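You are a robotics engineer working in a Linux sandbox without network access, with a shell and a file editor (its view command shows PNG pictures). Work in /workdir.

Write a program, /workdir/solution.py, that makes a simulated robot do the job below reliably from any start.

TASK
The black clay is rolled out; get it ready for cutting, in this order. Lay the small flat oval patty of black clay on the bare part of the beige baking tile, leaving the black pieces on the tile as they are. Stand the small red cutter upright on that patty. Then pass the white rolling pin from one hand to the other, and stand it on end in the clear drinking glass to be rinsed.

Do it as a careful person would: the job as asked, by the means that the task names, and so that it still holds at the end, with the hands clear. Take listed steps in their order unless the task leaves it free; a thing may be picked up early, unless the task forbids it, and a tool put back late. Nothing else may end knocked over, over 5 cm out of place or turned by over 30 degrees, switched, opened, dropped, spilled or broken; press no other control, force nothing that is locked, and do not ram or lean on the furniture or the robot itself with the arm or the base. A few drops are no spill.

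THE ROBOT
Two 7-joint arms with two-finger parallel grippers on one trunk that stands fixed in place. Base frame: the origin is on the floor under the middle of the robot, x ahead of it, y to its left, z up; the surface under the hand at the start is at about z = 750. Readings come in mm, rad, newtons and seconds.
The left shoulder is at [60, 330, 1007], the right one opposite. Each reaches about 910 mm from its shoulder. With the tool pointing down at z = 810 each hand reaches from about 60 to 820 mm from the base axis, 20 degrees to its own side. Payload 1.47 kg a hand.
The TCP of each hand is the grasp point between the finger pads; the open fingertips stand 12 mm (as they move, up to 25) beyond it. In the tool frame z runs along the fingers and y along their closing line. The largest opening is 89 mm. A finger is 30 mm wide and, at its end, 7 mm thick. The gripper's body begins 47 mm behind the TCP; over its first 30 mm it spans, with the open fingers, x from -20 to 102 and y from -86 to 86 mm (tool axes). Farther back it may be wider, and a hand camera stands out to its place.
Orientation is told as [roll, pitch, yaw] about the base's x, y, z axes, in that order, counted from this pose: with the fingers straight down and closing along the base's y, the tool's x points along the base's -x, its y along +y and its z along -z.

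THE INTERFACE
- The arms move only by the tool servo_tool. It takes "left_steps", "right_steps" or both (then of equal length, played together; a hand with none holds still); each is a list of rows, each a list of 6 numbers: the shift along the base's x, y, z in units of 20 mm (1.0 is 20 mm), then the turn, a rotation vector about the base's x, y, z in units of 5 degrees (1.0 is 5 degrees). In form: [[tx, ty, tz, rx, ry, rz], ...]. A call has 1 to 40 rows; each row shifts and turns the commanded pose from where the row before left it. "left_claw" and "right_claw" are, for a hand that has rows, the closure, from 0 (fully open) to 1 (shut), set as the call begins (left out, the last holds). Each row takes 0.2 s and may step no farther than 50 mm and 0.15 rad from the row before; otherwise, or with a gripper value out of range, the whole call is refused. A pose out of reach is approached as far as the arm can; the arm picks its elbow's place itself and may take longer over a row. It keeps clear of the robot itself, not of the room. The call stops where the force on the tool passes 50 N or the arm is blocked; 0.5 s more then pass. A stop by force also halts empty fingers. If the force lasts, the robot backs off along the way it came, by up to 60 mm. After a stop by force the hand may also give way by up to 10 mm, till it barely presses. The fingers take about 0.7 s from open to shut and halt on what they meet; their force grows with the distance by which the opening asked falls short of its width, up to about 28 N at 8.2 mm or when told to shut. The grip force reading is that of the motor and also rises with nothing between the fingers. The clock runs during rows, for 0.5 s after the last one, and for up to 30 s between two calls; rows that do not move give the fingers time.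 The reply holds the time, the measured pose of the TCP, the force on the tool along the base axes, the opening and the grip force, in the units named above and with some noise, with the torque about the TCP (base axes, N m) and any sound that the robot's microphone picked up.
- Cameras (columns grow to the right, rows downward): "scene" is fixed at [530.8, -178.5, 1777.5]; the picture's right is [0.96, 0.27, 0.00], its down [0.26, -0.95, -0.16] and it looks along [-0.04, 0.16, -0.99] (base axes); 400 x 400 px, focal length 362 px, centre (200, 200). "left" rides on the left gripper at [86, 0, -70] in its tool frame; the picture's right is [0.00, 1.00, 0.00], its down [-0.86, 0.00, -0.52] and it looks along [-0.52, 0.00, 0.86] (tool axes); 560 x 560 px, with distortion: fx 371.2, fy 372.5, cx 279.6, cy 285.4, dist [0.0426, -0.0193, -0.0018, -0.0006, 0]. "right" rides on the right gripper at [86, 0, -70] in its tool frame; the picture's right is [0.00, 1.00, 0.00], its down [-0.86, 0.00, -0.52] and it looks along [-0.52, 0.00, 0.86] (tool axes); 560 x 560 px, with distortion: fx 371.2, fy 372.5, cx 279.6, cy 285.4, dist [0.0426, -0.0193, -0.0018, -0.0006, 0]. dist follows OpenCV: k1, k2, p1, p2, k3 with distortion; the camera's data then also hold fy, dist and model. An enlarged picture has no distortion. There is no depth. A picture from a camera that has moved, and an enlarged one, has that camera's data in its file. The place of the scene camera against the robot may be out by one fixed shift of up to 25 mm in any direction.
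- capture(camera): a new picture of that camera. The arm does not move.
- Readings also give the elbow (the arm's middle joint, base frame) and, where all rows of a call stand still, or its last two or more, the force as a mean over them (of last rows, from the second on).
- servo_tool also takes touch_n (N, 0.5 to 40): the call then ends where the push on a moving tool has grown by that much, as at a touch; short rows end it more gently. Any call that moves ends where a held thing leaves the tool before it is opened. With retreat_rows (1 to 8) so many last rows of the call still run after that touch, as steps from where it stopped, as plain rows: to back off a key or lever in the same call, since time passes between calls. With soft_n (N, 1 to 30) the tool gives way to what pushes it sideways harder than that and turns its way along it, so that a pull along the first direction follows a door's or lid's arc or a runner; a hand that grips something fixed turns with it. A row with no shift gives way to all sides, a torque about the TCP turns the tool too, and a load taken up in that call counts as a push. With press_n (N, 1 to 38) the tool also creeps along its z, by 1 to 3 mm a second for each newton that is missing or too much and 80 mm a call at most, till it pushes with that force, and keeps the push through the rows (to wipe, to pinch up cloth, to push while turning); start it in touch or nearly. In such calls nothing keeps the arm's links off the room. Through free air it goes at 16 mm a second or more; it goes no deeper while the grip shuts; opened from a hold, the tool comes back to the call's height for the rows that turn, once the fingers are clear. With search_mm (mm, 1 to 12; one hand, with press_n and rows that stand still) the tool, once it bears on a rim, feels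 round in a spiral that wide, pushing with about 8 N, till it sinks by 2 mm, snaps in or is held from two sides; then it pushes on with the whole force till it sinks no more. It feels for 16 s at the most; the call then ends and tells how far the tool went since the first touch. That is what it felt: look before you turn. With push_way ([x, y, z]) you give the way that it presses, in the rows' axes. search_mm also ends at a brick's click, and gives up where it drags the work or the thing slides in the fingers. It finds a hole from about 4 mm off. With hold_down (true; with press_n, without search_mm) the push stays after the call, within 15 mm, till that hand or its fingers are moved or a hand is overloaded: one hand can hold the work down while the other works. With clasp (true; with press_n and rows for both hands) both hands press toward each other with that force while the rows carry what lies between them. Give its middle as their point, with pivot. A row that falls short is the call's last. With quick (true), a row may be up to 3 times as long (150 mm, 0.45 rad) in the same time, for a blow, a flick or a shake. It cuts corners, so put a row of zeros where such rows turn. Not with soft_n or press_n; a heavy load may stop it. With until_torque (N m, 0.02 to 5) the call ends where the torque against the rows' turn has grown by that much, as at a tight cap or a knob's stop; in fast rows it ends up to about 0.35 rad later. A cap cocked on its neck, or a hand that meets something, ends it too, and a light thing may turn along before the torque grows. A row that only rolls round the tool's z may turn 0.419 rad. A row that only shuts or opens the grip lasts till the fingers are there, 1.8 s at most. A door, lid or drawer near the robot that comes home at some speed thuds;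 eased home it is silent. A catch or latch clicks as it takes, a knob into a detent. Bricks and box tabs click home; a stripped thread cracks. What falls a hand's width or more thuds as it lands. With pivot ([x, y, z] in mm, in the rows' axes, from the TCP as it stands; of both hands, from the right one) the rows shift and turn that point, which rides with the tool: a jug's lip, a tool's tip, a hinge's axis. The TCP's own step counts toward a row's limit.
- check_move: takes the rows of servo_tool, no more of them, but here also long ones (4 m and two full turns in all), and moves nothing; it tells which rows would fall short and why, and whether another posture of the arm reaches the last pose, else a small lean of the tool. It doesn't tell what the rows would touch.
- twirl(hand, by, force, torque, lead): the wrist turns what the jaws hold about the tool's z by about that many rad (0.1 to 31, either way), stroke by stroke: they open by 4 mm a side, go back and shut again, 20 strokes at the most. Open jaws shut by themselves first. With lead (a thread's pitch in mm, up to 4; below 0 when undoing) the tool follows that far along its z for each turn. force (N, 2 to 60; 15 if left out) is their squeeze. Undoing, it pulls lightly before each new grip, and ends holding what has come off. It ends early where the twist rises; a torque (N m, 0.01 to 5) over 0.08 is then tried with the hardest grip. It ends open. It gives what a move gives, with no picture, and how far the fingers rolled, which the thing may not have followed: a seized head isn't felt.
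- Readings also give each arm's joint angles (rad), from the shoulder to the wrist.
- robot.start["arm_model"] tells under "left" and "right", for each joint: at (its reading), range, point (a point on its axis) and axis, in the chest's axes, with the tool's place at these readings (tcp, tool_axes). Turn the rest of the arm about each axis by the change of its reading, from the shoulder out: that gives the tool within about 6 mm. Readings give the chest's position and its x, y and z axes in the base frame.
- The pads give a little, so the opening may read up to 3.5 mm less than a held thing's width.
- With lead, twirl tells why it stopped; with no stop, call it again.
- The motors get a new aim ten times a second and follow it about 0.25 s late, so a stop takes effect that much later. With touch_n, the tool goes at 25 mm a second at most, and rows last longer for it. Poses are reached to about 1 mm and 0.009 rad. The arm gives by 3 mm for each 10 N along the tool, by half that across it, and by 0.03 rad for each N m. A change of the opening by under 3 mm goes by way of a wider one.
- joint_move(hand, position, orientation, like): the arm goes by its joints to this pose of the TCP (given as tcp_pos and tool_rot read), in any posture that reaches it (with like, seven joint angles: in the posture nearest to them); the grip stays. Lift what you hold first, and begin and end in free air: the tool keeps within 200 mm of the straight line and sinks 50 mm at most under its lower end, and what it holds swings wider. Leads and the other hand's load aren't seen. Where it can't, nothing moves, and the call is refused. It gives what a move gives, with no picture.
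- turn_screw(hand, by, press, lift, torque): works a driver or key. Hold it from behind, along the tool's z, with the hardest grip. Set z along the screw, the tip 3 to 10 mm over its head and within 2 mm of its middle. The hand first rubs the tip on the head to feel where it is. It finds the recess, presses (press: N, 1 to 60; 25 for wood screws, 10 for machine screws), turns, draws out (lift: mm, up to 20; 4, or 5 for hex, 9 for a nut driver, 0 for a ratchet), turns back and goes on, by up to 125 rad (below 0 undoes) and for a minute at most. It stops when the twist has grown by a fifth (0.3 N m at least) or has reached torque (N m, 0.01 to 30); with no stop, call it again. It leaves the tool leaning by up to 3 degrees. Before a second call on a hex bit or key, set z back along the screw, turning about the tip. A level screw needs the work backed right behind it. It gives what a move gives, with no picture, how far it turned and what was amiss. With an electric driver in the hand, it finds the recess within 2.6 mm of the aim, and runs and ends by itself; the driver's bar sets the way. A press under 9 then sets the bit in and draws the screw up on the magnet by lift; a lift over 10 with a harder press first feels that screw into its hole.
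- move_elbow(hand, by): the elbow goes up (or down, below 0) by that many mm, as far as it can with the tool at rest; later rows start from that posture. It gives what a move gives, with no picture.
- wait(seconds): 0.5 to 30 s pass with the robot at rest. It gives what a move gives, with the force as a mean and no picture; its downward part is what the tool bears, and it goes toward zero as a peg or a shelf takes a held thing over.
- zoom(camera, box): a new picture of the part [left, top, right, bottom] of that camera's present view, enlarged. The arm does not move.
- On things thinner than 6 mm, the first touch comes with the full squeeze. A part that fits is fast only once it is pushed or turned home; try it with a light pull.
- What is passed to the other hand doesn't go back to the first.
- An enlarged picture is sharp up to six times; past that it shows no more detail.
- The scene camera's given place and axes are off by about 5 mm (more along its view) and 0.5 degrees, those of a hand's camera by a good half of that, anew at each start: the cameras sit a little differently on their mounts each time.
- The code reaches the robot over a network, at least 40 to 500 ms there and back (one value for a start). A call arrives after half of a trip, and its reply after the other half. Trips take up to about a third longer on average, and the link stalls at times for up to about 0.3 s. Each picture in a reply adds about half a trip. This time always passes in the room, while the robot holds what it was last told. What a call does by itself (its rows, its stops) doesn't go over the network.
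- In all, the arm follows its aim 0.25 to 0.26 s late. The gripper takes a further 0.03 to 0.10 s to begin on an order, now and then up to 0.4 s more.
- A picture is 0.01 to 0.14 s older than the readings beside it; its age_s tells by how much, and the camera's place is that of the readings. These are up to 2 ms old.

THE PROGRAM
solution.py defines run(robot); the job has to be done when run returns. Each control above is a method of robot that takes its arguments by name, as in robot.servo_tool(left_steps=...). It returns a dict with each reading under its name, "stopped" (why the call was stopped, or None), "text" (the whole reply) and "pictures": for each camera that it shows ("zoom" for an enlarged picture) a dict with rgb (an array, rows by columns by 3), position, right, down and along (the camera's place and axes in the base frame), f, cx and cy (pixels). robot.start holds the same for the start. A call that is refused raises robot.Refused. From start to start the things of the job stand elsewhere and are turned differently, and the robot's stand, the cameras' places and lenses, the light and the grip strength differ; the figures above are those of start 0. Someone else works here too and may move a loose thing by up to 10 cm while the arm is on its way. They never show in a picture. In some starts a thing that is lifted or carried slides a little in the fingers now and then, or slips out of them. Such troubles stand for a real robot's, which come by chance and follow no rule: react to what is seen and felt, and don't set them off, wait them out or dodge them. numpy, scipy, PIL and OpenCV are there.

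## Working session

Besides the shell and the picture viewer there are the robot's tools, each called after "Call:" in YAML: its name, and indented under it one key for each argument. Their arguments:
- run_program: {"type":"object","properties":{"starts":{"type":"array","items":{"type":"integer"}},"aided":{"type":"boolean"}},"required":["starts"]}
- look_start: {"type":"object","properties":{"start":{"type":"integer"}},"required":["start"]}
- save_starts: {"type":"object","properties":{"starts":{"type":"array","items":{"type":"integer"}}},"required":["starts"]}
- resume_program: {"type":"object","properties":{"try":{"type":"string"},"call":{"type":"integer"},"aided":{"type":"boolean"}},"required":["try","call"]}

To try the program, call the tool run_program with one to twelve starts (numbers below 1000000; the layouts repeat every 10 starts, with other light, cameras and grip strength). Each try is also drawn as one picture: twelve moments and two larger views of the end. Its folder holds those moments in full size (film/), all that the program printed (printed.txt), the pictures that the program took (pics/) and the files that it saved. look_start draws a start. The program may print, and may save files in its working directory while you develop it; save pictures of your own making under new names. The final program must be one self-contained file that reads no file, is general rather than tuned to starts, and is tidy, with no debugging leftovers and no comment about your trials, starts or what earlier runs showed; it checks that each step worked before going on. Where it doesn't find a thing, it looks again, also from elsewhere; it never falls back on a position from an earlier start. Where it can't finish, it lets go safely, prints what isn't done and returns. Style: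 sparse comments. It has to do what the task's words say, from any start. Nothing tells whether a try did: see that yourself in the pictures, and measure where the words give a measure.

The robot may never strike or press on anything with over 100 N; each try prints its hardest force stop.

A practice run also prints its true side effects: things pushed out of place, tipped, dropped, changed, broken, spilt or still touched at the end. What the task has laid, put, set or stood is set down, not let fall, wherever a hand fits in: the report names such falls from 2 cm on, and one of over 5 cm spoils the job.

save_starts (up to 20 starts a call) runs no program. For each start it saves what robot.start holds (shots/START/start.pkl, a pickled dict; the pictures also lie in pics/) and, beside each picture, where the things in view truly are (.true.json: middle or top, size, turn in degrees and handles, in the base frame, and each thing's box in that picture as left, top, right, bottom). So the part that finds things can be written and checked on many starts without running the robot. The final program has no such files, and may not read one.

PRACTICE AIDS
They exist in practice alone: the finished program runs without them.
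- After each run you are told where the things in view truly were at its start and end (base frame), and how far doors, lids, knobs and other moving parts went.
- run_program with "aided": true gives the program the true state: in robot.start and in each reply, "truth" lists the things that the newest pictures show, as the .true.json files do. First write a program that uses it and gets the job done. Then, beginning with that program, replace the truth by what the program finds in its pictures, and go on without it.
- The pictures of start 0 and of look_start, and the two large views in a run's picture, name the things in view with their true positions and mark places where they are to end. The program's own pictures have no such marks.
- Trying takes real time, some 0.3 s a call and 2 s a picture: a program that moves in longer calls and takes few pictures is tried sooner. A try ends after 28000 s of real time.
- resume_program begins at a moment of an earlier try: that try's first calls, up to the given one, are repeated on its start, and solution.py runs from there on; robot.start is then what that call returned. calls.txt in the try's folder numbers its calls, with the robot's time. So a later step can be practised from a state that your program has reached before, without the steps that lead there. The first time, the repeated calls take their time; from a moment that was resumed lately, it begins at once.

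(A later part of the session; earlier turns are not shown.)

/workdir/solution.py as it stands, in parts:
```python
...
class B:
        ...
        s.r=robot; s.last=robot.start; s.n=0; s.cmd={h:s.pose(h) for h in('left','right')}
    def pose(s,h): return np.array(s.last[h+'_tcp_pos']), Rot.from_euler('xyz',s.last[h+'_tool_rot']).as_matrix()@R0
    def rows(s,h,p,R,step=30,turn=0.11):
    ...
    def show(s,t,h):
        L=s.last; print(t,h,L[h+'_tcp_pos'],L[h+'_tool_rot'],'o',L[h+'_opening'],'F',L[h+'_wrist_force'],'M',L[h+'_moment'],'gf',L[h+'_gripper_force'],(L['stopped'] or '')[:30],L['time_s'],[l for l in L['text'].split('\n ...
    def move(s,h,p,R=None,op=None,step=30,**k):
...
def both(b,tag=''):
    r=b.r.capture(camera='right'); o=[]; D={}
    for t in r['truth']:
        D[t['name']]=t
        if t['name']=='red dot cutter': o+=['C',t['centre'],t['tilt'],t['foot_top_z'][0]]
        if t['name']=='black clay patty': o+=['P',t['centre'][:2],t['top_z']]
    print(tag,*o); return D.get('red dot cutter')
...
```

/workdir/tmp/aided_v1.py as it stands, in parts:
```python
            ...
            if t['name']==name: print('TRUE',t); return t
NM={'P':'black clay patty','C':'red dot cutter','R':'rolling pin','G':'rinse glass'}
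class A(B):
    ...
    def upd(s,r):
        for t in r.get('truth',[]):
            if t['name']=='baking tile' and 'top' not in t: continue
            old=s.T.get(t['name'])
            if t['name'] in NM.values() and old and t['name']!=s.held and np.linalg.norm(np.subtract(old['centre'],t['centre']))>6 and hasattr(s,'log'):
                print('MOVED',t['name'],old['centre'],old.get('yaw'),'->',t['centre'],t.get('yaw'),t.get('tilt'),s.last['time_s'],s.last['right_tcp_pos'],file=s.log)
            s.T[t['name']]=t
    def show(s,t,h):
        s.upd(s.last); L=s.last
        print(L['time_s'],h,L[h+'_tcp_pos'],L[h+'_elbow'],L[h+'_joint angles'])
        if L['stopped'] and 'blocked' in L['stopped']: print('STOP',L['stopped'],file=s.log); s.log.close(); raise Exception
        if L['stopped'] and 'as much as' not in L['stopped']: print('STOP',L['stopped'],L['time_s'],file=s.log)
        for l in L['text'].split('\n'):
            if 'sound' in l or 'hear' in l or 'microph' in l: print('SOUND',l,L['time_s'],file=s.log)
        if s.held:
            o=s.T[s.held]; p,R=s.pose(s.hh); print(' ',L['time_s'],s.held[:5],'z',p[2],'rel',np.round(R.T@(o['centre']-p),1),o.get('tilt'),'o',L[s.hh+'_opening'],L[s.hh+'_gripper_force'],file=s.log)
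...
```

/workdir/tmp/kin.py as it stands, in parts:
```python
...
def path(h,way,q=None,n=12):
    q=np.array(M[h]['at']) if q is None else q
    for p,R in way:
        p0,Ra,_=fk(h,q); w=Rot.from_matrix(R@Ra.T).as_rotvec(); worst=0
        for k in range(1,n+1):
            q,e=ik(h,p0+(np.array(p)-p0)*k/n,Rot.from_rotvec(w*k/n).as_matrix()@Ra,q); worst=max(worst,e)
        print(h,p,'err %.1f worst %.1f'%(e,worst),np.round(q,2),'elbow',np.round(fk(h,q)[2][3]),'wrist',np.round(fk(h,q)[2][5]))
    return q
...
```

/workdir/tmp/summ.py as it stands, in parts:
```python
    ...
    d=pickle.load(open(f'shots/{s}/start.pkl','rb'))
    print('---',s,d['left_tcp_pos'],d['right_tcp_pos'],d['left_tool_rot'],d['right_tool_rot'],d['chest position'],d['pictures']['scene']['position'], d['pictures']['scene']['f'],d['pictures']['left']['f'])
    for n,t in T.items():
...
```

```bash
cd /workdir; cat > tmp/collect.py <<'E'
import numpy as np, pickle
from scipy.spatial.transform import Rotation as Rot
DOWN=np.diag([-1.,1.,-1.])
def axes(a): return Rot.from_euler('ZXY',[a[0],a[2] if len(a)>2 else 0,-a[1]],degrees=True).as_matrix()@DOWN
CAM=np.array([86.,0,-70]); LOOK=np.array([-0.516,0,0.857])
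class Arm:
    def __init__(s,w,h): s.w=w; s.h=h
    def p(s): return np.array(s.w.last[s.h+'_tcp_pos'])
    def R(s): return Rot.from_euler('xyz',s.w.last[s.h+'_tool_rot']).as_matrix()@DOWN
    def o(s): return s.w.last[s.h+'_opening']
    def home(s,p):
        s.w.last=s.w.r.joint_move(hand=s.h,position=p,orientation=[0,0,3.1415],like=[0.25,-0.2,0,2.0,0,1.3,0.2]); s.cp=np.array(p,float); s.a=np.array([180.,0]); s.cR=axes(s.a)
    def go(s,p,a=None,op=None,step=30,**k):
        a=s.a if a is None else np.array(a,float); p=np.array(p,float)
        n=int(max(1,np.ceil(np.linalg.norm(p-s.cp)/step),np.ceil(np.linalg.norm(a-s.a)/7)))
        rows=[]; P,R=s.cp,s.cR
        for i in range(1,n+1):
            q=s.cp+(p-s.cp)*i/n; Q=axes(s.a+(a-s.a)*i/n); rows.append(np.r_[(q-P)/20,Rot.from_matrix(Q@R.T).as_rotvec(degrees=True)/5].tolist()); P,R=q,Q
        if op is not None: k[s.h+'_claw']=1-op/89
        L=s.w.last=s.w.r.servo_tool(**{s.h+'_steps':rows},**k); s.cp,s.cR,s.a=p,R,a
        s.w.note(s.h)
        if L['stopped']:
            s.cp=s.p()
            if 'as much as' not in L['stopped']: raise Exception(L['stopped'])
    def fine(s,p):
        for i in range(2): s.go(s.cp+np.array(p)-s.p())
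    def grip(s,op): s.go(s.cp,op=op)
    def aim(s,pt,a,d,**k):
        R=axes(a); s.go(np.array(pt)-d*R@LOOK-R@CAM,a,**k)
    def shot(s,tag,pt=None,half=50):
        if pt is None: r=s.w.r.capture(camera=s.h); pic=r['pictures'][s.h]
        else:
            v=s.R().T@(np.array(pt)-s.p())-CAM; z=v@LOOK; u=279.6+371.2*v[1]/z; w=285.4+372.5*(v@[-.857,0,-.516])/z
            r=s.w.r.zoom(camera=s.h,box=[int(u-half),int(w-half),int(u+half),int(w+half)]); pic=r['pictures']['zoom']
        s.w.upd(r); s.w.shots.append(dict(tag=tag,pic=pic,tcp=s.p(),R=s.R(),o=s.o(),T=dict(s.w.T),hand=s.h))
class W:
    def __init__(s,r): s.r=r; s.last=r.start; s.T={}; s.shots=[]; s.log=open('log.txt','w',buffering=1); s.upd(r.start)
    def upd(s,r):
        for t in r.get('truth',[]):
            if t['name']=='baking tile' and 'top' not in t: continue
            s.T[t['name']]=t
    def note(s,h):
        s.upd(s.last); L=s.last; print(L['time_s'],h,L[h+'_tcp_pos'],L[h+'_elbow'],L[h+'_joint angles'][6],L[h+'_opening'],L['stopped'],*[(k[:5],s.T[k]['centre'],s.T[k].get('tilt')) for k in ('black clay patty','red dot cutter','rolling pin','rinse glass')],file=s.log)
def job(w):
    T=w.T; R=Arm(w,'right'); L=Arm(w,'left'); c=lambda n:np.array(T[n]['centre'])
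    L.home([480,250,1100]); R.home([450,-230,1050])
    for a,d in [((180,-15),430),((250,-22),330),((185,-38),260),((110,-5),320),((170,0),280)]:
        R.aim([500,-220,750],a,d); R.shot('survey')
    for pt,a,d in [((690,350,750),(180,-22),450),((720,200,750),(150,-40),420),((690,150,750),(230,-20),420),((690,80,750),(180,-22),450)]:
        L.aim(pt,a,d); L.shot('lsurvey')
    L.go([480,250,1100],(180,0))
    fold=lambda y:(y-85)%180+85
    k=np.array(T['black clay patty']['corners']); d=k[0]+k[1]-k[2]-k[3]; yaw=fold(np.degrees(np.arctan2(d[1],d[0]))); X=axes((yaw,0))[:,0]
    P=c('black clay patty'); R.go(np.r_[P[:2],835]-20*X,(yaw,0),op=29); R.shot('patty'); R.shot('pattyz',P,75); P=c('black clay patty')
    R.go([P[0],P[1],782]); R.fine([P[0],P[1],778]); R.go(R.cp+[0,0,-2]); R.grip(17); R.go(R.cp+[0,0,25],step=8); R.shot('pattyheld')
    t=np.array(T['baking tile']['top']); R.go(np.r_[t[:2],835]-40*X,step=15); R.shot('tile')
    R.go(np.r_[t[:2],790]); R.go(np.r_[t[:2],782.3],step=2); R.grip(28); R.go(np.r_[t[:2],835]-20*X,op=60); R.shot('patty2')
    pyaw=yaw; C=c('red dot cutter'); R.aim(C,(130,-20),230); R.shot('cutter0'); R.shot('cutter0z',C,47)
    yaw=fold(T['red dot cutter']['yaw']); X=axes((yaw,0))[:,0]
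    R.go(np.r_[C[:2],825]-15*X,(yaw,0),op=24); R.shot('cutter'); R.shot('cutterz',C,47); C=c('red dot cutter'); u=-5*X
    R.go(np.r_[C[:2],782]+u,step=10); R.fine(np.r_[C[:2],778.3]+u); R.shot('cutterlow',C,47); R.grip(15); R.grip(9); R.shot('cuttergrip',C,47)
    R.go(R.cp+[0,0,45],step=8); X=axes((pyaw,0))[:,0]; u=-5*X; P=c('black clay patty')
    R.go(np.r_[P[:2],825]-25*X,(pyaw,0),step=15); R.shot('patty3'); P=c('black clay patty'); R.shot('cutterheld',R.p()+R.R()@[5,0,22],47)
    R.go(np.r_[P[:2],800]+u,step=8); R.shot('cutterheld2',R.p()+R.R()@[5,0,22],47); assert R.o()>11
    k=T['red dot cutter']; q=R.p()+np.r_[P[:2]-k['centre'][:2],763+1.7-k['foot_top_z'][0]]
    R.fine(q+[0,0,2]); R.go(R.cp+q-R.p()); R.grip(20); R.go(R.cp+[0,0,35],step=8); R.go(np.r_[P[:2],835]-20*X,op=50); R.shot('cutteron'); R.shot('cutteronz',P+[0,0,8],75)
    R.go(R.cp+[0,0,60]); yaw=fold(T['rolling pin']['yaw']); X=axes((yaw,0))[:,0]; p=c('rolling pin')
    R.go(np.r_[p[:2],930]+20*X,(yaw,0),op=46); R.shot('pinhigh'); p=c('rolling pin'); R.go(np.r_[p[:2],820]); R.shot('pinlow')
    R.go(np.r_[p[:2],777],step=8); R.grip(0); R.go(R.cp+[0,0,40],step=10); R.shot('pinheld'); R.go(R.cp+[0,0,80],step=15); assert R.o()>20
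    R.go([520,-200,930],(yaw/2+30,20)); R.go([560,0,940],(60,90)); R.shot('pinup')
    L.aim([566,11,1010],(145,0),250,op=60); L.shot('hand0')
    r=T['rolling pin']; q=np.r_[r['centre'][:2],r['foot_top_z'][1]-26]; d=axes((145,-33))[:,2]
    L.go(q-90*d+[0,0,20],(145,-33)); L.shot('hand1')
    r=T['rolling pin']; q=np.r_[r['centre'][:2],r['foot_top_z'][1]-26]
    L.go(q-50*d); L.go(q,step=10); L.shot('hand2'); L.grip(0); assert L.o()>20; R.grip(80); R.go(R.cp-90*R.cR[:,2]); L.go([560,0,1070]); L.shot('held'); R.shot('heldside')
    G=c('rinse glass'); az=np.degrees(np.arctan2(G[1]-330,G[0]-60)); X=np.array([np.cos(np.radians(az)),np.sin(np.radians(az)),0])
    L.go(np.r_[G[:2],1070]-70*X,(180+az,-33)); L.shot('glass'); G=c('rinse glass'); o=L.p()[:2]-c('rolling pin')[:2]
    L.go(np.r_[G[:2]+o,1060]); L.shot('glass2')
    L.go(np.r_[G[:2]+o,990],step=15); L.go(np.r_[G[:2]+o,945],step=2,touch_n=2); L.grip(34); L.grip(70); L.go(L.cp-90*L.cR[:,2],step=10); L.shot('end'); L.aim(G+[0,0,80],(180+az,-5),330); L.shot('end2')
def run(robot):
    w=W(robot)
    try: job(w)
    except Exception as e: print('EXC',repr(e))
    pickle.dump(w.shots,open('shots.pkl','wb'))
E
cp tmp/collect.py solution.py; python3 - <<'E'
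import sys; sys.path.insert(0,'tmp')
import numpy as np
from collect import axes,CAM,LOOK
for pt,a,d in [((500,-220,750),a,d) for a,d in [((180,-15),430),((250,-22),330),((185,-38),260),((110,-5),320),((170,0),280)]]+[((690,350,750),(180,-22),450),((720,200,750),(150,-40),420),((690,150,750),(230,-20),420),((690,80,750),(180,-22),450),((566,11,1010),(145,0),250)]:
    R=axes(a); p=np.array(pt)-d*R@LOOK-R@CAM; print(a,np.round(p),'cam',np.round(p+R@CAM),'wrist',np.round(p-247*R[:,2]))
E
```

```text
(180, -15) [ 554. -220. 1074.] cam [ 619. -220. 1163.] wrist [ 490. -220. 1312.]
(250, -22) [ 499. -221.  979.] cam [ 518. -171. 1076.] wrist [ 468. -308. 1208.]
(185, -38) [ 444. -225.  900.] cam [ 469. -223. 1008.] wrist [ 293. -238. 1095.]
(110, -5) [ 521. -277.  960.] cam [ 548. -352. 1038.] wrist [ 514. -257. 1206.]
(170, 0) [ 558. -230.  920.] cam [ 642. -245.  990.] wrist [ 558. -230. 1167.]
(180, -22) [ 707.  350. 1097.] cam [ 761.  350. 1195.] wrist [ 615.  350. 1326.]
(150, -40) [ 645.  243. 1056.] cam [ 663.  233. 1165.] wrist [ 508.  323. 1245.]
(230, -20) [ 705.  168. 1067.] cam [ 742.  212. 1162.] wrist [ 651.  103. 1299.]
(180, -22) [ 707.   80. 1097.] cam [ 761.   80. 1195.] wrist [ 615.   80. 1326.]
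(145, 0) [ 601.  -14. 1154.] cam [ 672.  -63. 1224.] wrist [ 601.  -14. 1401.]
```

```bash
cd /workdir; sed -i 's/L.aim(\[566,11,1010\],(145,0),250,op=60)/L.aim([566,11,1000],(145,-68),250,op=60)/; s/((690,80,750),(180,-22),450)/((690,80,750),(170,-31),450)/; s/L.aim(G+\[0,0,80\],(180+az,-5),330)/L.aim(G+[0,0,130],(180+az,-60),330)/' tmp/collect.py; cp tmp/collect.py solution.py
```

```text
(no output)
```

Call:
run_program:
  starts: [10,11,12,13,14,15,16,17,18,19]
  aided: true

```text
start 10: the program ran to its end; ended at 37 s after 22 calls; force stops 0; side effects: none; picture: runs/010_start10/film.png
truly, at the start (base frame, mm): black clay patty middle [396.0, -257.0, 753.0]; baking tile top [437.0, -145.0, 756.0], turned -90.0 degrees; red dot cutter middle [524.0, -243.0, 756.0], turned -90.0 degrees; rolling pin middle [480.0, -320.0, 764.0], turned -90.0 degrees; rinse glass middle [690.0, 120.0, 797.0], turned -179.0 degrees; daisy charm middle [391.0, -23.0, 758.0], turned -90.0 degrees; daisy charm middle [374.0, -26.0, 758.0], turned -90.0 degrees; two-flower charm middle [409.0, -29.0, 758.0], turned -160.0 degrees; daisy charm middle [356.0, -26.0, 758.0], turned -90.0 degrees; daisy charm middle [392.0, -40.0, 758.0], turned -90.0 degrees; daisy charm middle [375.0, -44.0, 758.0], turned -90.0 degrees; plain black clay disc middle [433.0, -35.0, 758.0]; two-flower charm middle [411.0, -48.0, 758.0], turned -80.0 degrees; daisy charm middle [357.0, -44.0, 758.0], turned -90.0 degrees; daisy charm middle [341.0, -37.0, 758.0], turned -90.0 degrees; plain black clay disc middle [456.0, -21.0, 758.0]
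truly, at the end (base frame, mm): black clay patty middle [396.0, -257.0, 753.0]; baking tile top [437.0, -145.0, 756.0], turned -90.0 degrees; rolling pin middle [480.0, -320.0, 764.0], turned -90.0 degrees; rinse glass middle [690.0, 120.0, 797.0], turned -179.0 degrees; oval steel scraper middle [395.0, -301.0, 752.0], turned 8.0 degrees; daisy charm middle [371.0, -129.0, 758.0], turned -90.0 degrees; yellow dot cutter middle [531.0, -266.0, 756.0], turned -105.0 degrees; two-flower charm middle [382.0, -114.0, 758.0], turned -150.0 degrees; daisy charm middle [364.0, -112.0, 758.0], turned -90.0 degrees; baking tile middle [414.0, -111.0, 753.0], turned -90.0 degrees; two-flower charm middle [390.0, -98.0, 758.0], turned -60.0 degrees; daisy charm middle [372.0, -95.0, 758.0], turned -90.0 degrees; daisy charm middle [355.0, -94.0, 758.0], turned -90.0 degrees; two-flower charm middle [401.0, -81.0, 758.0], turned -100.0 degrees; daisy charm middle [384.0, -80.0, 758.0], turned -90.0 degrees; daisy charm middle [367.0, -78.0, 758.0], turned -90.0 degrees
truly, parts that move: clay scale tare button slides from 0 (shut) to 2 (open) mm: -0 at the start, -0 to -0 on the way, -0 at the end
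EXC Exception('stopped in row 7 (right hand): the arm was blocked (forearm on something outside); the commanded pose is now the measured one')

start 11: the program ran to its end; ended at 146 s after 103 calls; force stops 0; side effects: none; picture: runs/010_start11/film.png
truly, at the start (base frame, mm): black clay patty middle [496.0, -257.0, 753.0]; baking tile top [537.0, -145.0, 756.0], turned -90.0 degrees; red dot cutter middle [624.0, -243.0, 756.0], turned -90.0 degrees; rolling pin middle [581.0, -344.0, 764.0], turned 1.0 degrees; rinse glass middle [770.0, 130.0, 796.0], turned -90.0 degrees; daisy charm middle [456.0, -26.0, 758.0], turned -90.0 degrees; daisy charm middle [441.0, -37.0, 758.0], turned -90.0 degrees; daisy charm middle [474.0, -26.0, 758.0], turned -90.0 degrees; daisy charm middle [457.0, -44.0, 758.0], turned -90.0 degrees; daisy charm middle [442.0, -55.0, 758.0], turned -90.0 degrees; daisy charm middle [491.0, -23.0, 758.0], turned -90.0 degrees; daisy charm middle [475.0, -44.0, 758.0], turned -90.0 degrees; daisy charm middle [458.0, -61.0, 758.0], turned -90.0 degrees; daisy charm middle [492.0, -40.0, 758.0], turned -90.0 degrees; daisy charm middle [449.0, -77.0, 758.0], turned -90.0 degrees; daisy charm middle [475.0, -62.0, 758.0], turned -90.0 degrees
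truly, at the end (base frame, mm): black clay patty middle [537.0, -146.0, 759.0]; baking tile top [537.0, -145.0, 756.0], turned -90.0 degrees; red dot cutter middle [538.0, -146.0, 769.0], turned 10.0 degrees; rolling pin middle [769.0, 130.0, 874.0], turned 95.0 degrees; rinse glass middle [770.0, 130.0, 796.0], turned -90.0 degrees; two-flower charm middle [482.0, -114.0, 758.0], turned -150.0 degrees; baking tile middle [514.0, -111.0, 753.0], turned -90.0 degrees; plain black clay disc middle [570.0, -84.0, 758.0]; plain black clay disc middle [583.0, -69.0, 758.0]; plain black clay disc middle [584.0, -84.0, 758.0]; ochre clay lump middle [621.0, -89.0, 758.0]; purple clay slab middle [626.0, -38.0, 755.0]; small white clay block middle [611.0, -3.0, 756.0]; white clay strip middle [637.0, -113.0, 752.0]; large white clay block middle [627.0, 18.0, 762.0]; white clay offcut middle [640.0, -142.0, 754.0]
truly, parts that move: clay scale tare button slides from 0 (shut) to 2 (open) mm: -0 at the start, -0 to -0 on the way, -0 at the end

start 12: the program ran to its end; ended at 39 s after 22 calls; force stops 0; side effects: none; picture: runs/010_start12/film.png
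truly, at the start (base frame, mm): black clay patty middle [396.0, -257.0, 753.0]; baking tile top [437.0, -145.0, 756.0], turned -90.0 degrees; red dot cutter middle [524.0, -243.0, 756.0], turned -90.0 degrees; rolling pin middle [480.0, -320.0, 764.0], turned -90.0 degrees; rinse glass middle [707.0, 321.0, 796.0], turned 5.0 degrees; daisy charm middle [391.0, -23.0, 758.0], turned -90.0 degrees; daisy charm middle [374.0, -26.0, 758.0], turned -90.0 degrees; daisy charm middle [356.0, -25.0, 758.0], turned -90.0 degrees; cream clay bead middle [477.0, 91.0, 753.0], turned -80.0 degrees; pink clay bead middle [479.0, 78.0, 753.0], turned -105.0 degrees; two-flower charm middle [409.0, -29.0, 758.0], turned -160.0 degrees; small white clay bead middle [482.0, 67.0, 753.0], turned -90.0 degrees; daisy charm middle [392.0, -40.0, 758.0], turned -90.0 degrees; cream clay bead middle [491.0, 86.0, 753.0], turned -20.0 degrees; pink clay bead middle [493.0, 69.0, 753.0], turned -138.0 degrees; daisy charm middle [341.0, -37.0, 758.0], turned -90.0 degrees
truly, at the end (base frame, mm): black clay patty middle [396.0, -257.0, 753.0]; baking tile top [437.0, -145.0, 756.0], turned -90.0 degrees; rolling pin middle [480.0, -320.0, 764.0], turned -90.0 degrees; rinse glass middle [707.0, 321.0, 796.0], turned 5.0 degrees; oval steel scraper middle [395.0, -301.0, 752.0], turned 8.0 degrees; daisy charm middle [371.0, -129.0, 758.0], turned -90.0 degrees; baking tile middle [414.0, -111.0, 753.0], turned -90.0 degrees; daisy charm middle [349.0, -77.0, 758.0], turned -90.0 degrees; white clay offcut middle [540.0, -141.0, 754.0]; daisy charm middle [392.0, -65.0, 758.0], turned -90.0 degrees; two-flower charm middle [409.0, -65.0, 758.0], turned -90.0 degrees; dark purple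 clay offcut middle [586.0, -203.0, 775.0]; daisy charm middle [375.0, -61.0, 758.0], turned -90.0 degrees; daisy charm middle [358.0, -61.0, 758.0], turned -90.0 degrees; wrapped purple clay block middle [592.0, -211.0, 760.0], turned -86.0 degrees; daisy charm middle [342.0, -55.0, 758.0], turned -90.0 degrees
truly, parts that move: clay scale tare button slides from 0 (shut) to 2 (open) mm: -0 at the start, -0 to -0 on the way, -0 at the end
EXC Exception('stopped in row 7 (right hand): the arm was blocked (forearm on something outside); the commanded pose is now the measured one')

start 13: the program ran to its end; ended at 76 s after 67 calls; force stops 0; side effects: none; picture: runs/010_start13/film.png
truly, at the start (base frame, mm): black clay patty middle [446.0, -207.0, 753.0]; baking tile top [487.0, -95.0, 756.0], turned -90.0 degrees; red dot cutter middle [574.0, -193.0, 756.0], turned -90.0 degrees; rolling pin middle [476.0, -316.0, 764.0], turned 176.0 degrees; rinse glass middle [720.0, 180.0, 796.0], turned -90.0 degrees; daisy charm middle [441.0, 27.0, 758.0], turned -90.0 degrees; pink clay bead middle [529.0, 128.0, 753.0], turned -105.0 degrees; cream clay bead middle [527.0, 141.0, 753.0], turned -80.0 degrees; daisy charm middle [424.0, 24.0, 758.0], turned -90.0 degrees; small white clay bead middle [532.0, 117.0, 753.0], turned -90.0 degrees; two-flower charm middle [459.0, 21.0, 758.0], turned -160.0 degrees; daisy charm middle [406.0, 24.0, 758.0], turned -90.0 degrees; white spacer bead middle [529.0, 93.0, 751.0], turned -90.0 degrees; cream clay bead middle [541.0, 136.0, 753.0], turned -20.0 degrees; pink clay bead middle [543.0, 119.0, 753.0], turned -138.0 degrees; plain black clay disc middle [506.0, 29.0, 758.0]
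truly, at the end (base frame, mm): black clay patty middle [486.0, -95.0, 759.0]; baking tile top [487.0, -95.0, 756.0], turned -90.0 degrees; red dot cutter middle [485.0, -95.0, 769.0], turned 10.0 degrees; rolling pin middle [476.0, -316.0, 764.0], turned 176.0 degrees; rinse glass middle [720.0, 180.0, 796.0], turned -90.0 degrees; oval steel scraper middle [445.0, -251.0, 752.0], turned 8.0 degrees; yellow dot cutter middle [581.0, -216.0, 756.0], turned -105.0 degrees; ball stylus middle [570.0, -403.0, 755.0], turned 41.0 degrees; dark purple clay offcut middle [636.0, -153.0, 775.0]; orange ring cutter middle [612.0, -386.0, 755.0], turned -90.0 degrees; wrapped purple clay block middle [642.0, -161.0, 760.0], turned -86.0 degrees; needle tool middle [606.0, -405.0, 754.0], turned 25.0 degrees; daisy charm middle [421.0, -79.0, 758.0], turned -90.0 degrees; white clay offcut middle [590.0, -92.0, 754.0]; two-flower charm middle [432.0, -64.0, 758.0], turned -150.0 degrees; baking tile middle [464.0, -61.0, 753.0], turned -90.0 degrees
truly, parts that move: clay scale tare button slides from 0 (shut) to 2 (open) mm: -0 at the start, -0 to -0 on the way, -0 at the end
EXC Exception('stopped in row 8 (right hand): the arm was blocked (forearm on something outside); the commanded pose is now the measured one')

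start 14: the program ran to its end; ended at 39 s after 22 calls; force stops 0; side effects: none; picture: runs/010_start14/film.png
truly, at the start (base frame, mm): black clay patty middle [396.0, -207.0, 753.0]; baking tile top [437.0, -95.0, 756.0], turned -90.0 degrees; red dot cutter middle [524.0, -193.0, 756.0], turned -90.0 degrees; rolling pin middle [475.0, -324.0, 764.0], turned -2.0 degrees; rinse glass middle [670.0, 180.0, 796.0], turned -90.0 degrees; daisy charm middle [391.0, 27.0, 758.0], turned -90.0 degrees; daisy charm middle [374.0, 24.0, 758.0], turned -90.0 degrees; oval steel scraper middle [395.0, -251.0, 752.0], turned 8.0 degrees; daisy charm middle [356.0, 25.0, 758.0], turned -90.0 degrees; two-flower charm middle [409.0, 21.0, 758.0], turned -160.0 degrees; daisy charm middle [392.0, 10.0, 758.0], turned -90.0 degrees; daisy charm middle [375.0, 6.0, 758.0], turned -90.0 degrees; daisy charm middle [357.0, 6.0, 758.0], turned -90.0 degrees; daisy charm middle [341.0, 13.0, 758.0], turned -90.0 degrees; two-flower charm middle [411.0, 3.0, 758.0], turned -80.0 degrees; plain black clay disc middle [433.0, 15.0, 758.0]
truly, at the end (base frame, mm): black clay patty middle [396.0, -207.0, 753.0]; baking tile top [437.0, -95.0, 756.0], turned -90.0 degrees; red dot cutter middle [524.0, -193.0, 756.0], turned -90.0 degrees; rolling pin middle [475.0, -324.0, 764.0], turned -2.0 degrees; rinse glass middle [670.0, 180.0, 796.0], turned -90.0 degrees; oval steel scraper middle [395.0, -251.0, 752.0], turned 8.0 degrees; yellow dot cutter middle [531.0, -216.0, 756.0], turned -105.0 degrees; daisy charm middle [371.0, -79.0, 758.0], turned -90.0 degrees; dark purple clay offcut middle [586.0, -153.0, 775.0]; baking tile middle [414.0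, -61.0, 753.0], turned -90.0 degrees; two-flower charm middle [382.0, -64.0, 758.0], turned -150.0 degrees; wrapped purple clay block middle [592.0, -161.0, 760.0], turned -86.0 degrees; daisy charm middle [364.0, -62.0, 758.0], turned -90.0 degrees; two-flower charm middle [390.0, -48.0, 758.0], turned -60.0 degrees; daisy charm middle [372.0, -45.0, 758.0], turned -90.0 degrees; plain black clay disc middle [470.0, -34.0, 758.0]
truly, parts that move: clay scale tare button slides from 0 (shut) to 2 (open) mm: -0 at the start, -0 to -0 on the way, -0 at the end; UV lamp start key slides from 0 (shut) to 2 (open) mm: -0 at the start, -0 to -0 on the way, -0 at the end
EXC Exception('stopped in row 7 (right hand): the arm was blocked (forearm on something outside); the commanded pose is now the measured one')

start 15: the program ran to its end; ended at 159 s after 103 calls; force stops 0; side effects: none; picture: runs/010_start15/film.png
truly, at the start (base frame, mm): black clay patty middle [496.0, -207.0, 753.0]; baking tile top [537.0, -95.0, 756.0], turned -90.0 degrees; red dot cutter middle [624.0, -193.0, 756.0], turned -90.0 degrees; rolling pin middle [513.0, -306.0, 764.0], turned 178.0 degrees; rinse glass middle [770.0, 180.0, 796.0], turned -90.0 degrees; oval steel scraper middle [495.0, -251.0, 752.0], turned 8.0 degrees; daisy charm middle [441.0, 13.0, 758.0], turned -90.0 degrees; daisy charm middle [456.0, 25.0, 758.0], turned -90.0 degrees; daisy charm middle [442.0, -5.0, 758.0], turned -90.0 degrees; daisy charm middle [457.0, 6.0, 758.0], turned -90.0 degrees; daisy charm middle [474.0, 24.0, 758.0], turned -90.0 degrees; daisy charm middle [458.0, -11.0, 758.0], turned -90.0 degrees; daisy charm middle [449.0, -27.0, 758.0], turned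 -90.0 degrees; daisy charm middle [475.0, 6.0, 758.0], turned -90.0 degrees; daisy charm middle [491.0, 27.0, 758.0], turned -90.0 degrees; daisy charm middle [475.0, -11.0, 758.0], turned -90.0 degrees
truly, at the end (base frame, mm): black clay patty middle [537.0, -95.0, 759.0]; baking tile top [537.0, -95.0, 756.0], turned -90.0 degrees; red dot cutter middle [539.0, -94.0, 769.0], turned 10.0 degrees; rolling pin middle [770.0, 179.0, 874.0], turned 30.0 degrees; rinse glass middle [770.0, 180.0, 796.0], turned -90.0 degrees; two-flower charm middle [482.0, -64.0, 758.0], turned -150.0 degrees; daisy charm middle [471.0, -79.0, 758.0], turned -90.0 degrees; baking tile middle [514.0, -61.0, 753.0], turned -90.0 degrees; two-flower charm middle [501.0, -31.0, 758.0], turned -100.0 degrees; daisy charm middle [464.0, -62.0, 758.0], turned -90.0 degrees; daisy charm middle [472.0, -45.0, 758.0], turned -90.0 degrees; two-flower charm middle [509.0, -15.0, 758.0], turned -90.0 degrees; daisy charm middle [467.0, -28.0, 758.0], turned -90.0 degrees; daisy charm middle [475.0, -11.0, 758.0], turned -90.0 degrees; plain black clay disc middle [584.0, -34.0, 758.0]; daisy charm middle [458.0, -11.0, 758.0], turned -90.0 degrees
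truly, parts that move: clay scale tare button slides from 0 (shut) to 2 (open) mm: -0 at the start, -0 to -0 on the way, -0 at the end; pliers handle turns from 0 (shut) to 14 (open) degrees: -0 at the start, -0 to -0 on the way, -0 at the end

start 16: the program ran to its end; ended at 41 s after 22 calls; force stops 0; side effects: none; picture: runs/010_start16/film.png
truly, at the start (base frame, mm): black clay patty middle [396.0, -207.0, 753.0]; baking tile top [437.0, -95.0, 756.0], turned -90.0 degrees; red dot cutter middle [524.0, -193.0, 756.0], turned -90.0 degrees; rolling pin middle [430.0, -307.0, 764.0], turned -5.0 degrees; rinse glass middle [704.0, 373.0, 796.0], turned 178.0 degrees; daisy charm middle [391.0, 27.0, 758.0], turned -90.0 degrees; daisy charm middle [374.0, 24.0, 758.0], turned -90.0 degrees; two-flower charm middle [409.0, 21.0, 758.0], turned -160.0 degrees; daisy charm middle [356.0, 24.0, 758.0], turned -90.0 degrees; daisy charm middle [392.0, 10.0, 758.0], turned -90.0 degrees; daisy charm middle [375.0, 6.0, 758.0], turned -90.0 degrees; daisy charm middle [357.0, 6.0, 758.0], turned -90.0 degrees; two-flower charm middle [411.0, 2.0, 758.0], turned -80.0 degrees; daisy charm middle [341.0, 13.0, 758.0], turned -90.0 degrees; plain black clay disc middle [433.0, 15.0, 758.0]; daisy charm middle [375.0, -11.0, 758.0], turned -90.0 degrees
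truly, at the end (base frame, mm): black clay patty middle [396.0, -207.0, 753.0]; baking tile top [437.0, -95.0, 756.0], turned -90.0 degrees; red dot cutter middle [524.0, -193.0, 756.0], turned -90.0 degrees; rolling pin middle [430.0, -307.0, 764.0], turned -5.0 degrees; rinse glass middle [704.0, 373.0, 796.0], turned 178.0 degrees; oval steel scraper middle [395.0, -251.0, 752.0], turned 8.0 degrees; yellow dot cutter middle [531.0, -216.0, 756.0], turned -105.0 degrees; daisy charm middle [371.0, -79.0, 758.0], turned -90.0 degrees; dark purple clay offcut middle [586.0, -153.0, 775.0]; two-flower charm middle [382.0, -64.0, 758.0], turned -150.0 degrees; baking tile middle [414.0, -61.0, 753.0], turned -90.0 degrees; wrapped purple clay block middle [592.0, -161.0, 760.0], turned -86.0 degrees; daisy charm middle [364.0, -62.0, 758.0], turned -90.0 degrees; two-flower charm middle [390.0, -48.0, 758.0], turned -60.0 degrees; daisy charm middle [372.0, -45.0, 758.0], turned -90.0 degrees; plain black clay disc middle [470.0, -34.0, 758.0]
truly, parts that move: clay scale tare button slides from 0 (shut) to 2 (open) mm: -0 at the start, -0 to -0 on the way, -0 at the end; UV lamp start key slides from 0 (shut) to 2 (open) mm: -0 at the start, -0 to -0 on the way, -0 at the end
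EXC Exception('stopped in row 7 (right hand): the arm was blocked (forearm on something outside); the commanded pose is now the measured one')

start 17: the program ran to its end; ended at 133 s after 103 calls; force stops 0; side effects: none; picture: runs/010_start17/film.png
truly, at the start (base frame, mm): black clay patty middle [496.0, -257.0, 753.0]; baking tile top [537.0, -145.0, 756.0], turned -90.0 degrees; red dot cutter middle [624.0, -243.0, 756.0], turned -90.0 degrees; rolling pin middle [580.0, -320.0, 764.0], turned -90.0 degrees; rinse glass middle [808.0, 326.0, 796.0], turned -10.0 degrees; oval steel scraper middle [495.0, -301.0, 752.0], turned 8.0 degrees; daisy charm middle [471.0, -129.0, 758.0], turned -90.0 degrees; daisy charm middle [464.0, -112.0, 758.0], turned -90.0 degrees; two-flower charm middle [482.0, -114.0, 758.0], turned -150.0 degrees; daisy charm middle [455.0, -94.0, 758.0], turned -90.0 degrees; yellow dot cutter middle [631.0, -266.0, 756.0], turned -105.0 degrees; daisy charm middle [472.0, -95.0, 758.0], turned -90.0 degrees; daisy charm middle [456.0, -25.0, 758.0], turned -90.0 degrees; daisy charm middle [441.0, -37.0, 758.0], turned -90.0 degrees; two-flower charm middle [490.0, -98.0, 758.0], turned -60.0 degrees; daisy charm middle [474.0, -26.0, 758.0], turned -90.0 degrees
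truly, at the end (base frame, mm): black clay patty middle [536.0, -145.0, 759.0]; baking tile top [537.0, -145.0, 756.0], turned -90.0 degrees; red dot cutter middle [535.0, -146.0, 769.0], turned 11.0 degrees; rolling pin middle [809.0, 325.0, 874.0], turned 44.0 degrees; rinse glass middle [808.0, 326.0, 796.0], turned -9.0 degrees; two-flower charm middle [482.0, -114.0, 758.0], turned -150.0 degrees; baking tile middle [514.0, -111.0, 753.0], turned -90.0 degrees; ochre clay lump middle [621.0, -89.0, 758.0]; purple clay slab middle [626.0, -38.0, 755.0]; small white clay block middle [611.0, -3.0, 756.0]; large white clay block middle [627.0, 18.0, 762.0]; crumpled violet clay lump middle [664.0, -98.0, 758.0]; tan clay lump middle [657.0, -26.0, 757.0]; pink clay lump middle [683.0, -82.0, 759.0]; oblong lilac clay lump middle [680.0, -122.0, 756.0]; small clear tub middle [671.0, 5.0, 758.0], turned -125.0 degrees
truly, parts that move: clay scale tare button slides from 0 (shut) to 2 (open) mm: -0 at the start, -0 to -0 on the way, -0 at the end; pliers handle turns from 0 (shut) to 14 (open) degrees: -0 at the start, -0 to -0 on the way, -0 at the end

start 18: the program ran to its end; ended at 119 s after 103 calls; force stops 0; side effects: none; picture: runs/010_start18/film.png
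truly, at the start (base frame, mm): black clay patty middle [446.0, -257.0, 753.0]; baking tile top [487.0, -145.0, 756.0], turned -90.0 degrees; red dot cutter middle [574.0, -243.0, 756.0], turned -90.0 degrees; rolling pin middle [468.0, -343.0, 764.0], turned -180.0 degrees; rinse glass middle [720.0, 130.0, 796.0], turned -90.0 degrees; daisy charm middle [406.0, -26.0, 758.0], turned -90.0 degrees; daisy charm middle [424.0, -26.0, 758.0], turned -90.0 degrees; daisy charm middle [391.0, -37.0, 758.0], turned -90.0 degrees; daisy charm middle [441.0, -23.0, 758.0], turned -90.0 degrees; daisy charm middle [407.0, -44.0, 758.0], turned -90.0 degrees; daisy charm middle [425.0, -44.0, 758.0], turned -90.0 degrees; daisy charm middle [392.0, -55.0, 758.0], turned -90.0 degrees; daisy charm middle [442.0, -40.0, 758.0], turned -90.0 degrees; two-flower charm middle [459.0, -29.0, 758.0], turned -160.0 degrees; daisy charm middle [408.0, -61.0, 758.0], turned -90.0 degrees; daisy charm middle [425.0, -62.0, 758.0], turned -90.0 degrees
truly, at the end (base frame, mm): black clay patty middle [485.0, -146.0, 759.0]; baking tile top [487.0, -145.0, 756.0], turned -90.0 degrees; red dot cutter middle [486.0, -146.0, 769.0], turned 10.0 degrees; rolling pin middle [720.0, 130.0, 874.0], turned 179.0 degrees; rinse glass middle [720.0, 130.0, 796.0], turned -90.0 degrees; plain black clay disc middle [520.0, -84.0, 758.0]; plain black clay disc middle [534.0, -84.0, 758.0]; two-flower charm middle [459.0, -65.0, 758.0], turned -90.0 degrees; ochre clay lump middle [571.0, -89.0, 758.0]; two-flower charm middle [461.0, -48.0, 758.0], turned -80.0 degrees; two-flower charm middle [451.0, -81.0, 758.0], turned -100.0 degrees; two-flower charm middle [459.0, -29.0, 758.0],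 turned -160.0 degrees; baking tile middle [464.0, -111.0, 753.0], turned -90.0 degrees; purple clay slab middle [576.0, -38.0, 755.0]; two-flower charm middle [432.0, -114.0, 758.0], turned -150.0 degrees; small white clay block middle [561.0, -3.0, 756.0]
truly, parts that move: clay scale tare button slides from 0 (shut) to 2 (open) mm: -0 at the start, -0 to -0 on the way, -0 at the end

start 19: the program ran to its end; ended at 117 s after 103 calls; force stops 0; side effects: none; picture: runs/010_start19/film.png
truly, at the start (base frame, mm): black clay patty middle [496.0, -257.0, 753.0]; baking tile top [537.0, -145.0, 756.0], turned -90.0 degrees; red dot cutter middle [624.0, -243.0, 756.0], turned -90.0 degrees; rolling pin middle [580.0, -320.0, 764.0], turned -90.0 degrees; rinse glass middle [771.0, 119.0, 797.0], turned 178.0 degrees; daisy charm middle [491.0, -23.0, 758.0], turned -90.0 degrees; daisy charm middle [474.0, -26.0, 758.0], turned -90.0 degrees; two-flower charm middle [509.0, -29.0, 758.0], turned -160.0 degrees; daisy charm middle [456.0, -26.0, 758.0], turned -90.0 degrees; daisy charm middle [492.0, -40.0, 758.0], turned -90.0 degrees; daisy charm middle [475.0, -44.0, 758.0], turned -90.0 degrees; two-flower charm middle [511.0, -48.0, 758.0], turned -80.0 degrees; daisy charm middle [457.0, -44.0, 758.0], turned -90.0 degrees; plain black clay disc middle [533.0, -35.0, 758.0]; daisy charm middle [441.0, -37.0, 758.0], turned -90.0 degrees; plain black clay disc middle [556.0, -21.0, 758.0]
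truly, at the end (base frame, mm): black clay patty middle [536.0, -145.0, 759.0]; baking tile top [537.0, -145.0, 756.0], turned -90.0 degrees; red dot cutter middle [536.0, -145.0, 769.0], turned 10.0 degrees; rolling pin middle [771.0, 123.0, 876.0], turned -81.0 degrees; rinse glass middle [771.0, 118.0, 797.0], turned 178.0 degrees; two-flower charm middle [501.0, -81.0, 758.0], turned -100.0 degrees; two-flower charm middle [509.0, -65.0, 758.0], turned -90.0 degrees; two-flower charm middle [511.0, -48.0, 758.0], turned -80.0 degrees; two-flower charm middle [482.0, -114.0, 758.0], turned -150.0 degrees; two-flower charm middle [509.0, -29.0, 758.0], turned -160.0 degrees; baking tile middle [514.0, -111.0, 753.0], turned -90.0 degrees; plain black clay disc middle [570.0, -84.0, 758.0]; daisy charm middle [491.0, -23.0, 758.0], turned -90.0 degrees; plain black clay disc middle [584.0, -84.0, 758.0]; ochre clay lump middle [621.0, -89.0, 758.0]; purple clay slab middle [626.0, -38.0, 755.0]
```

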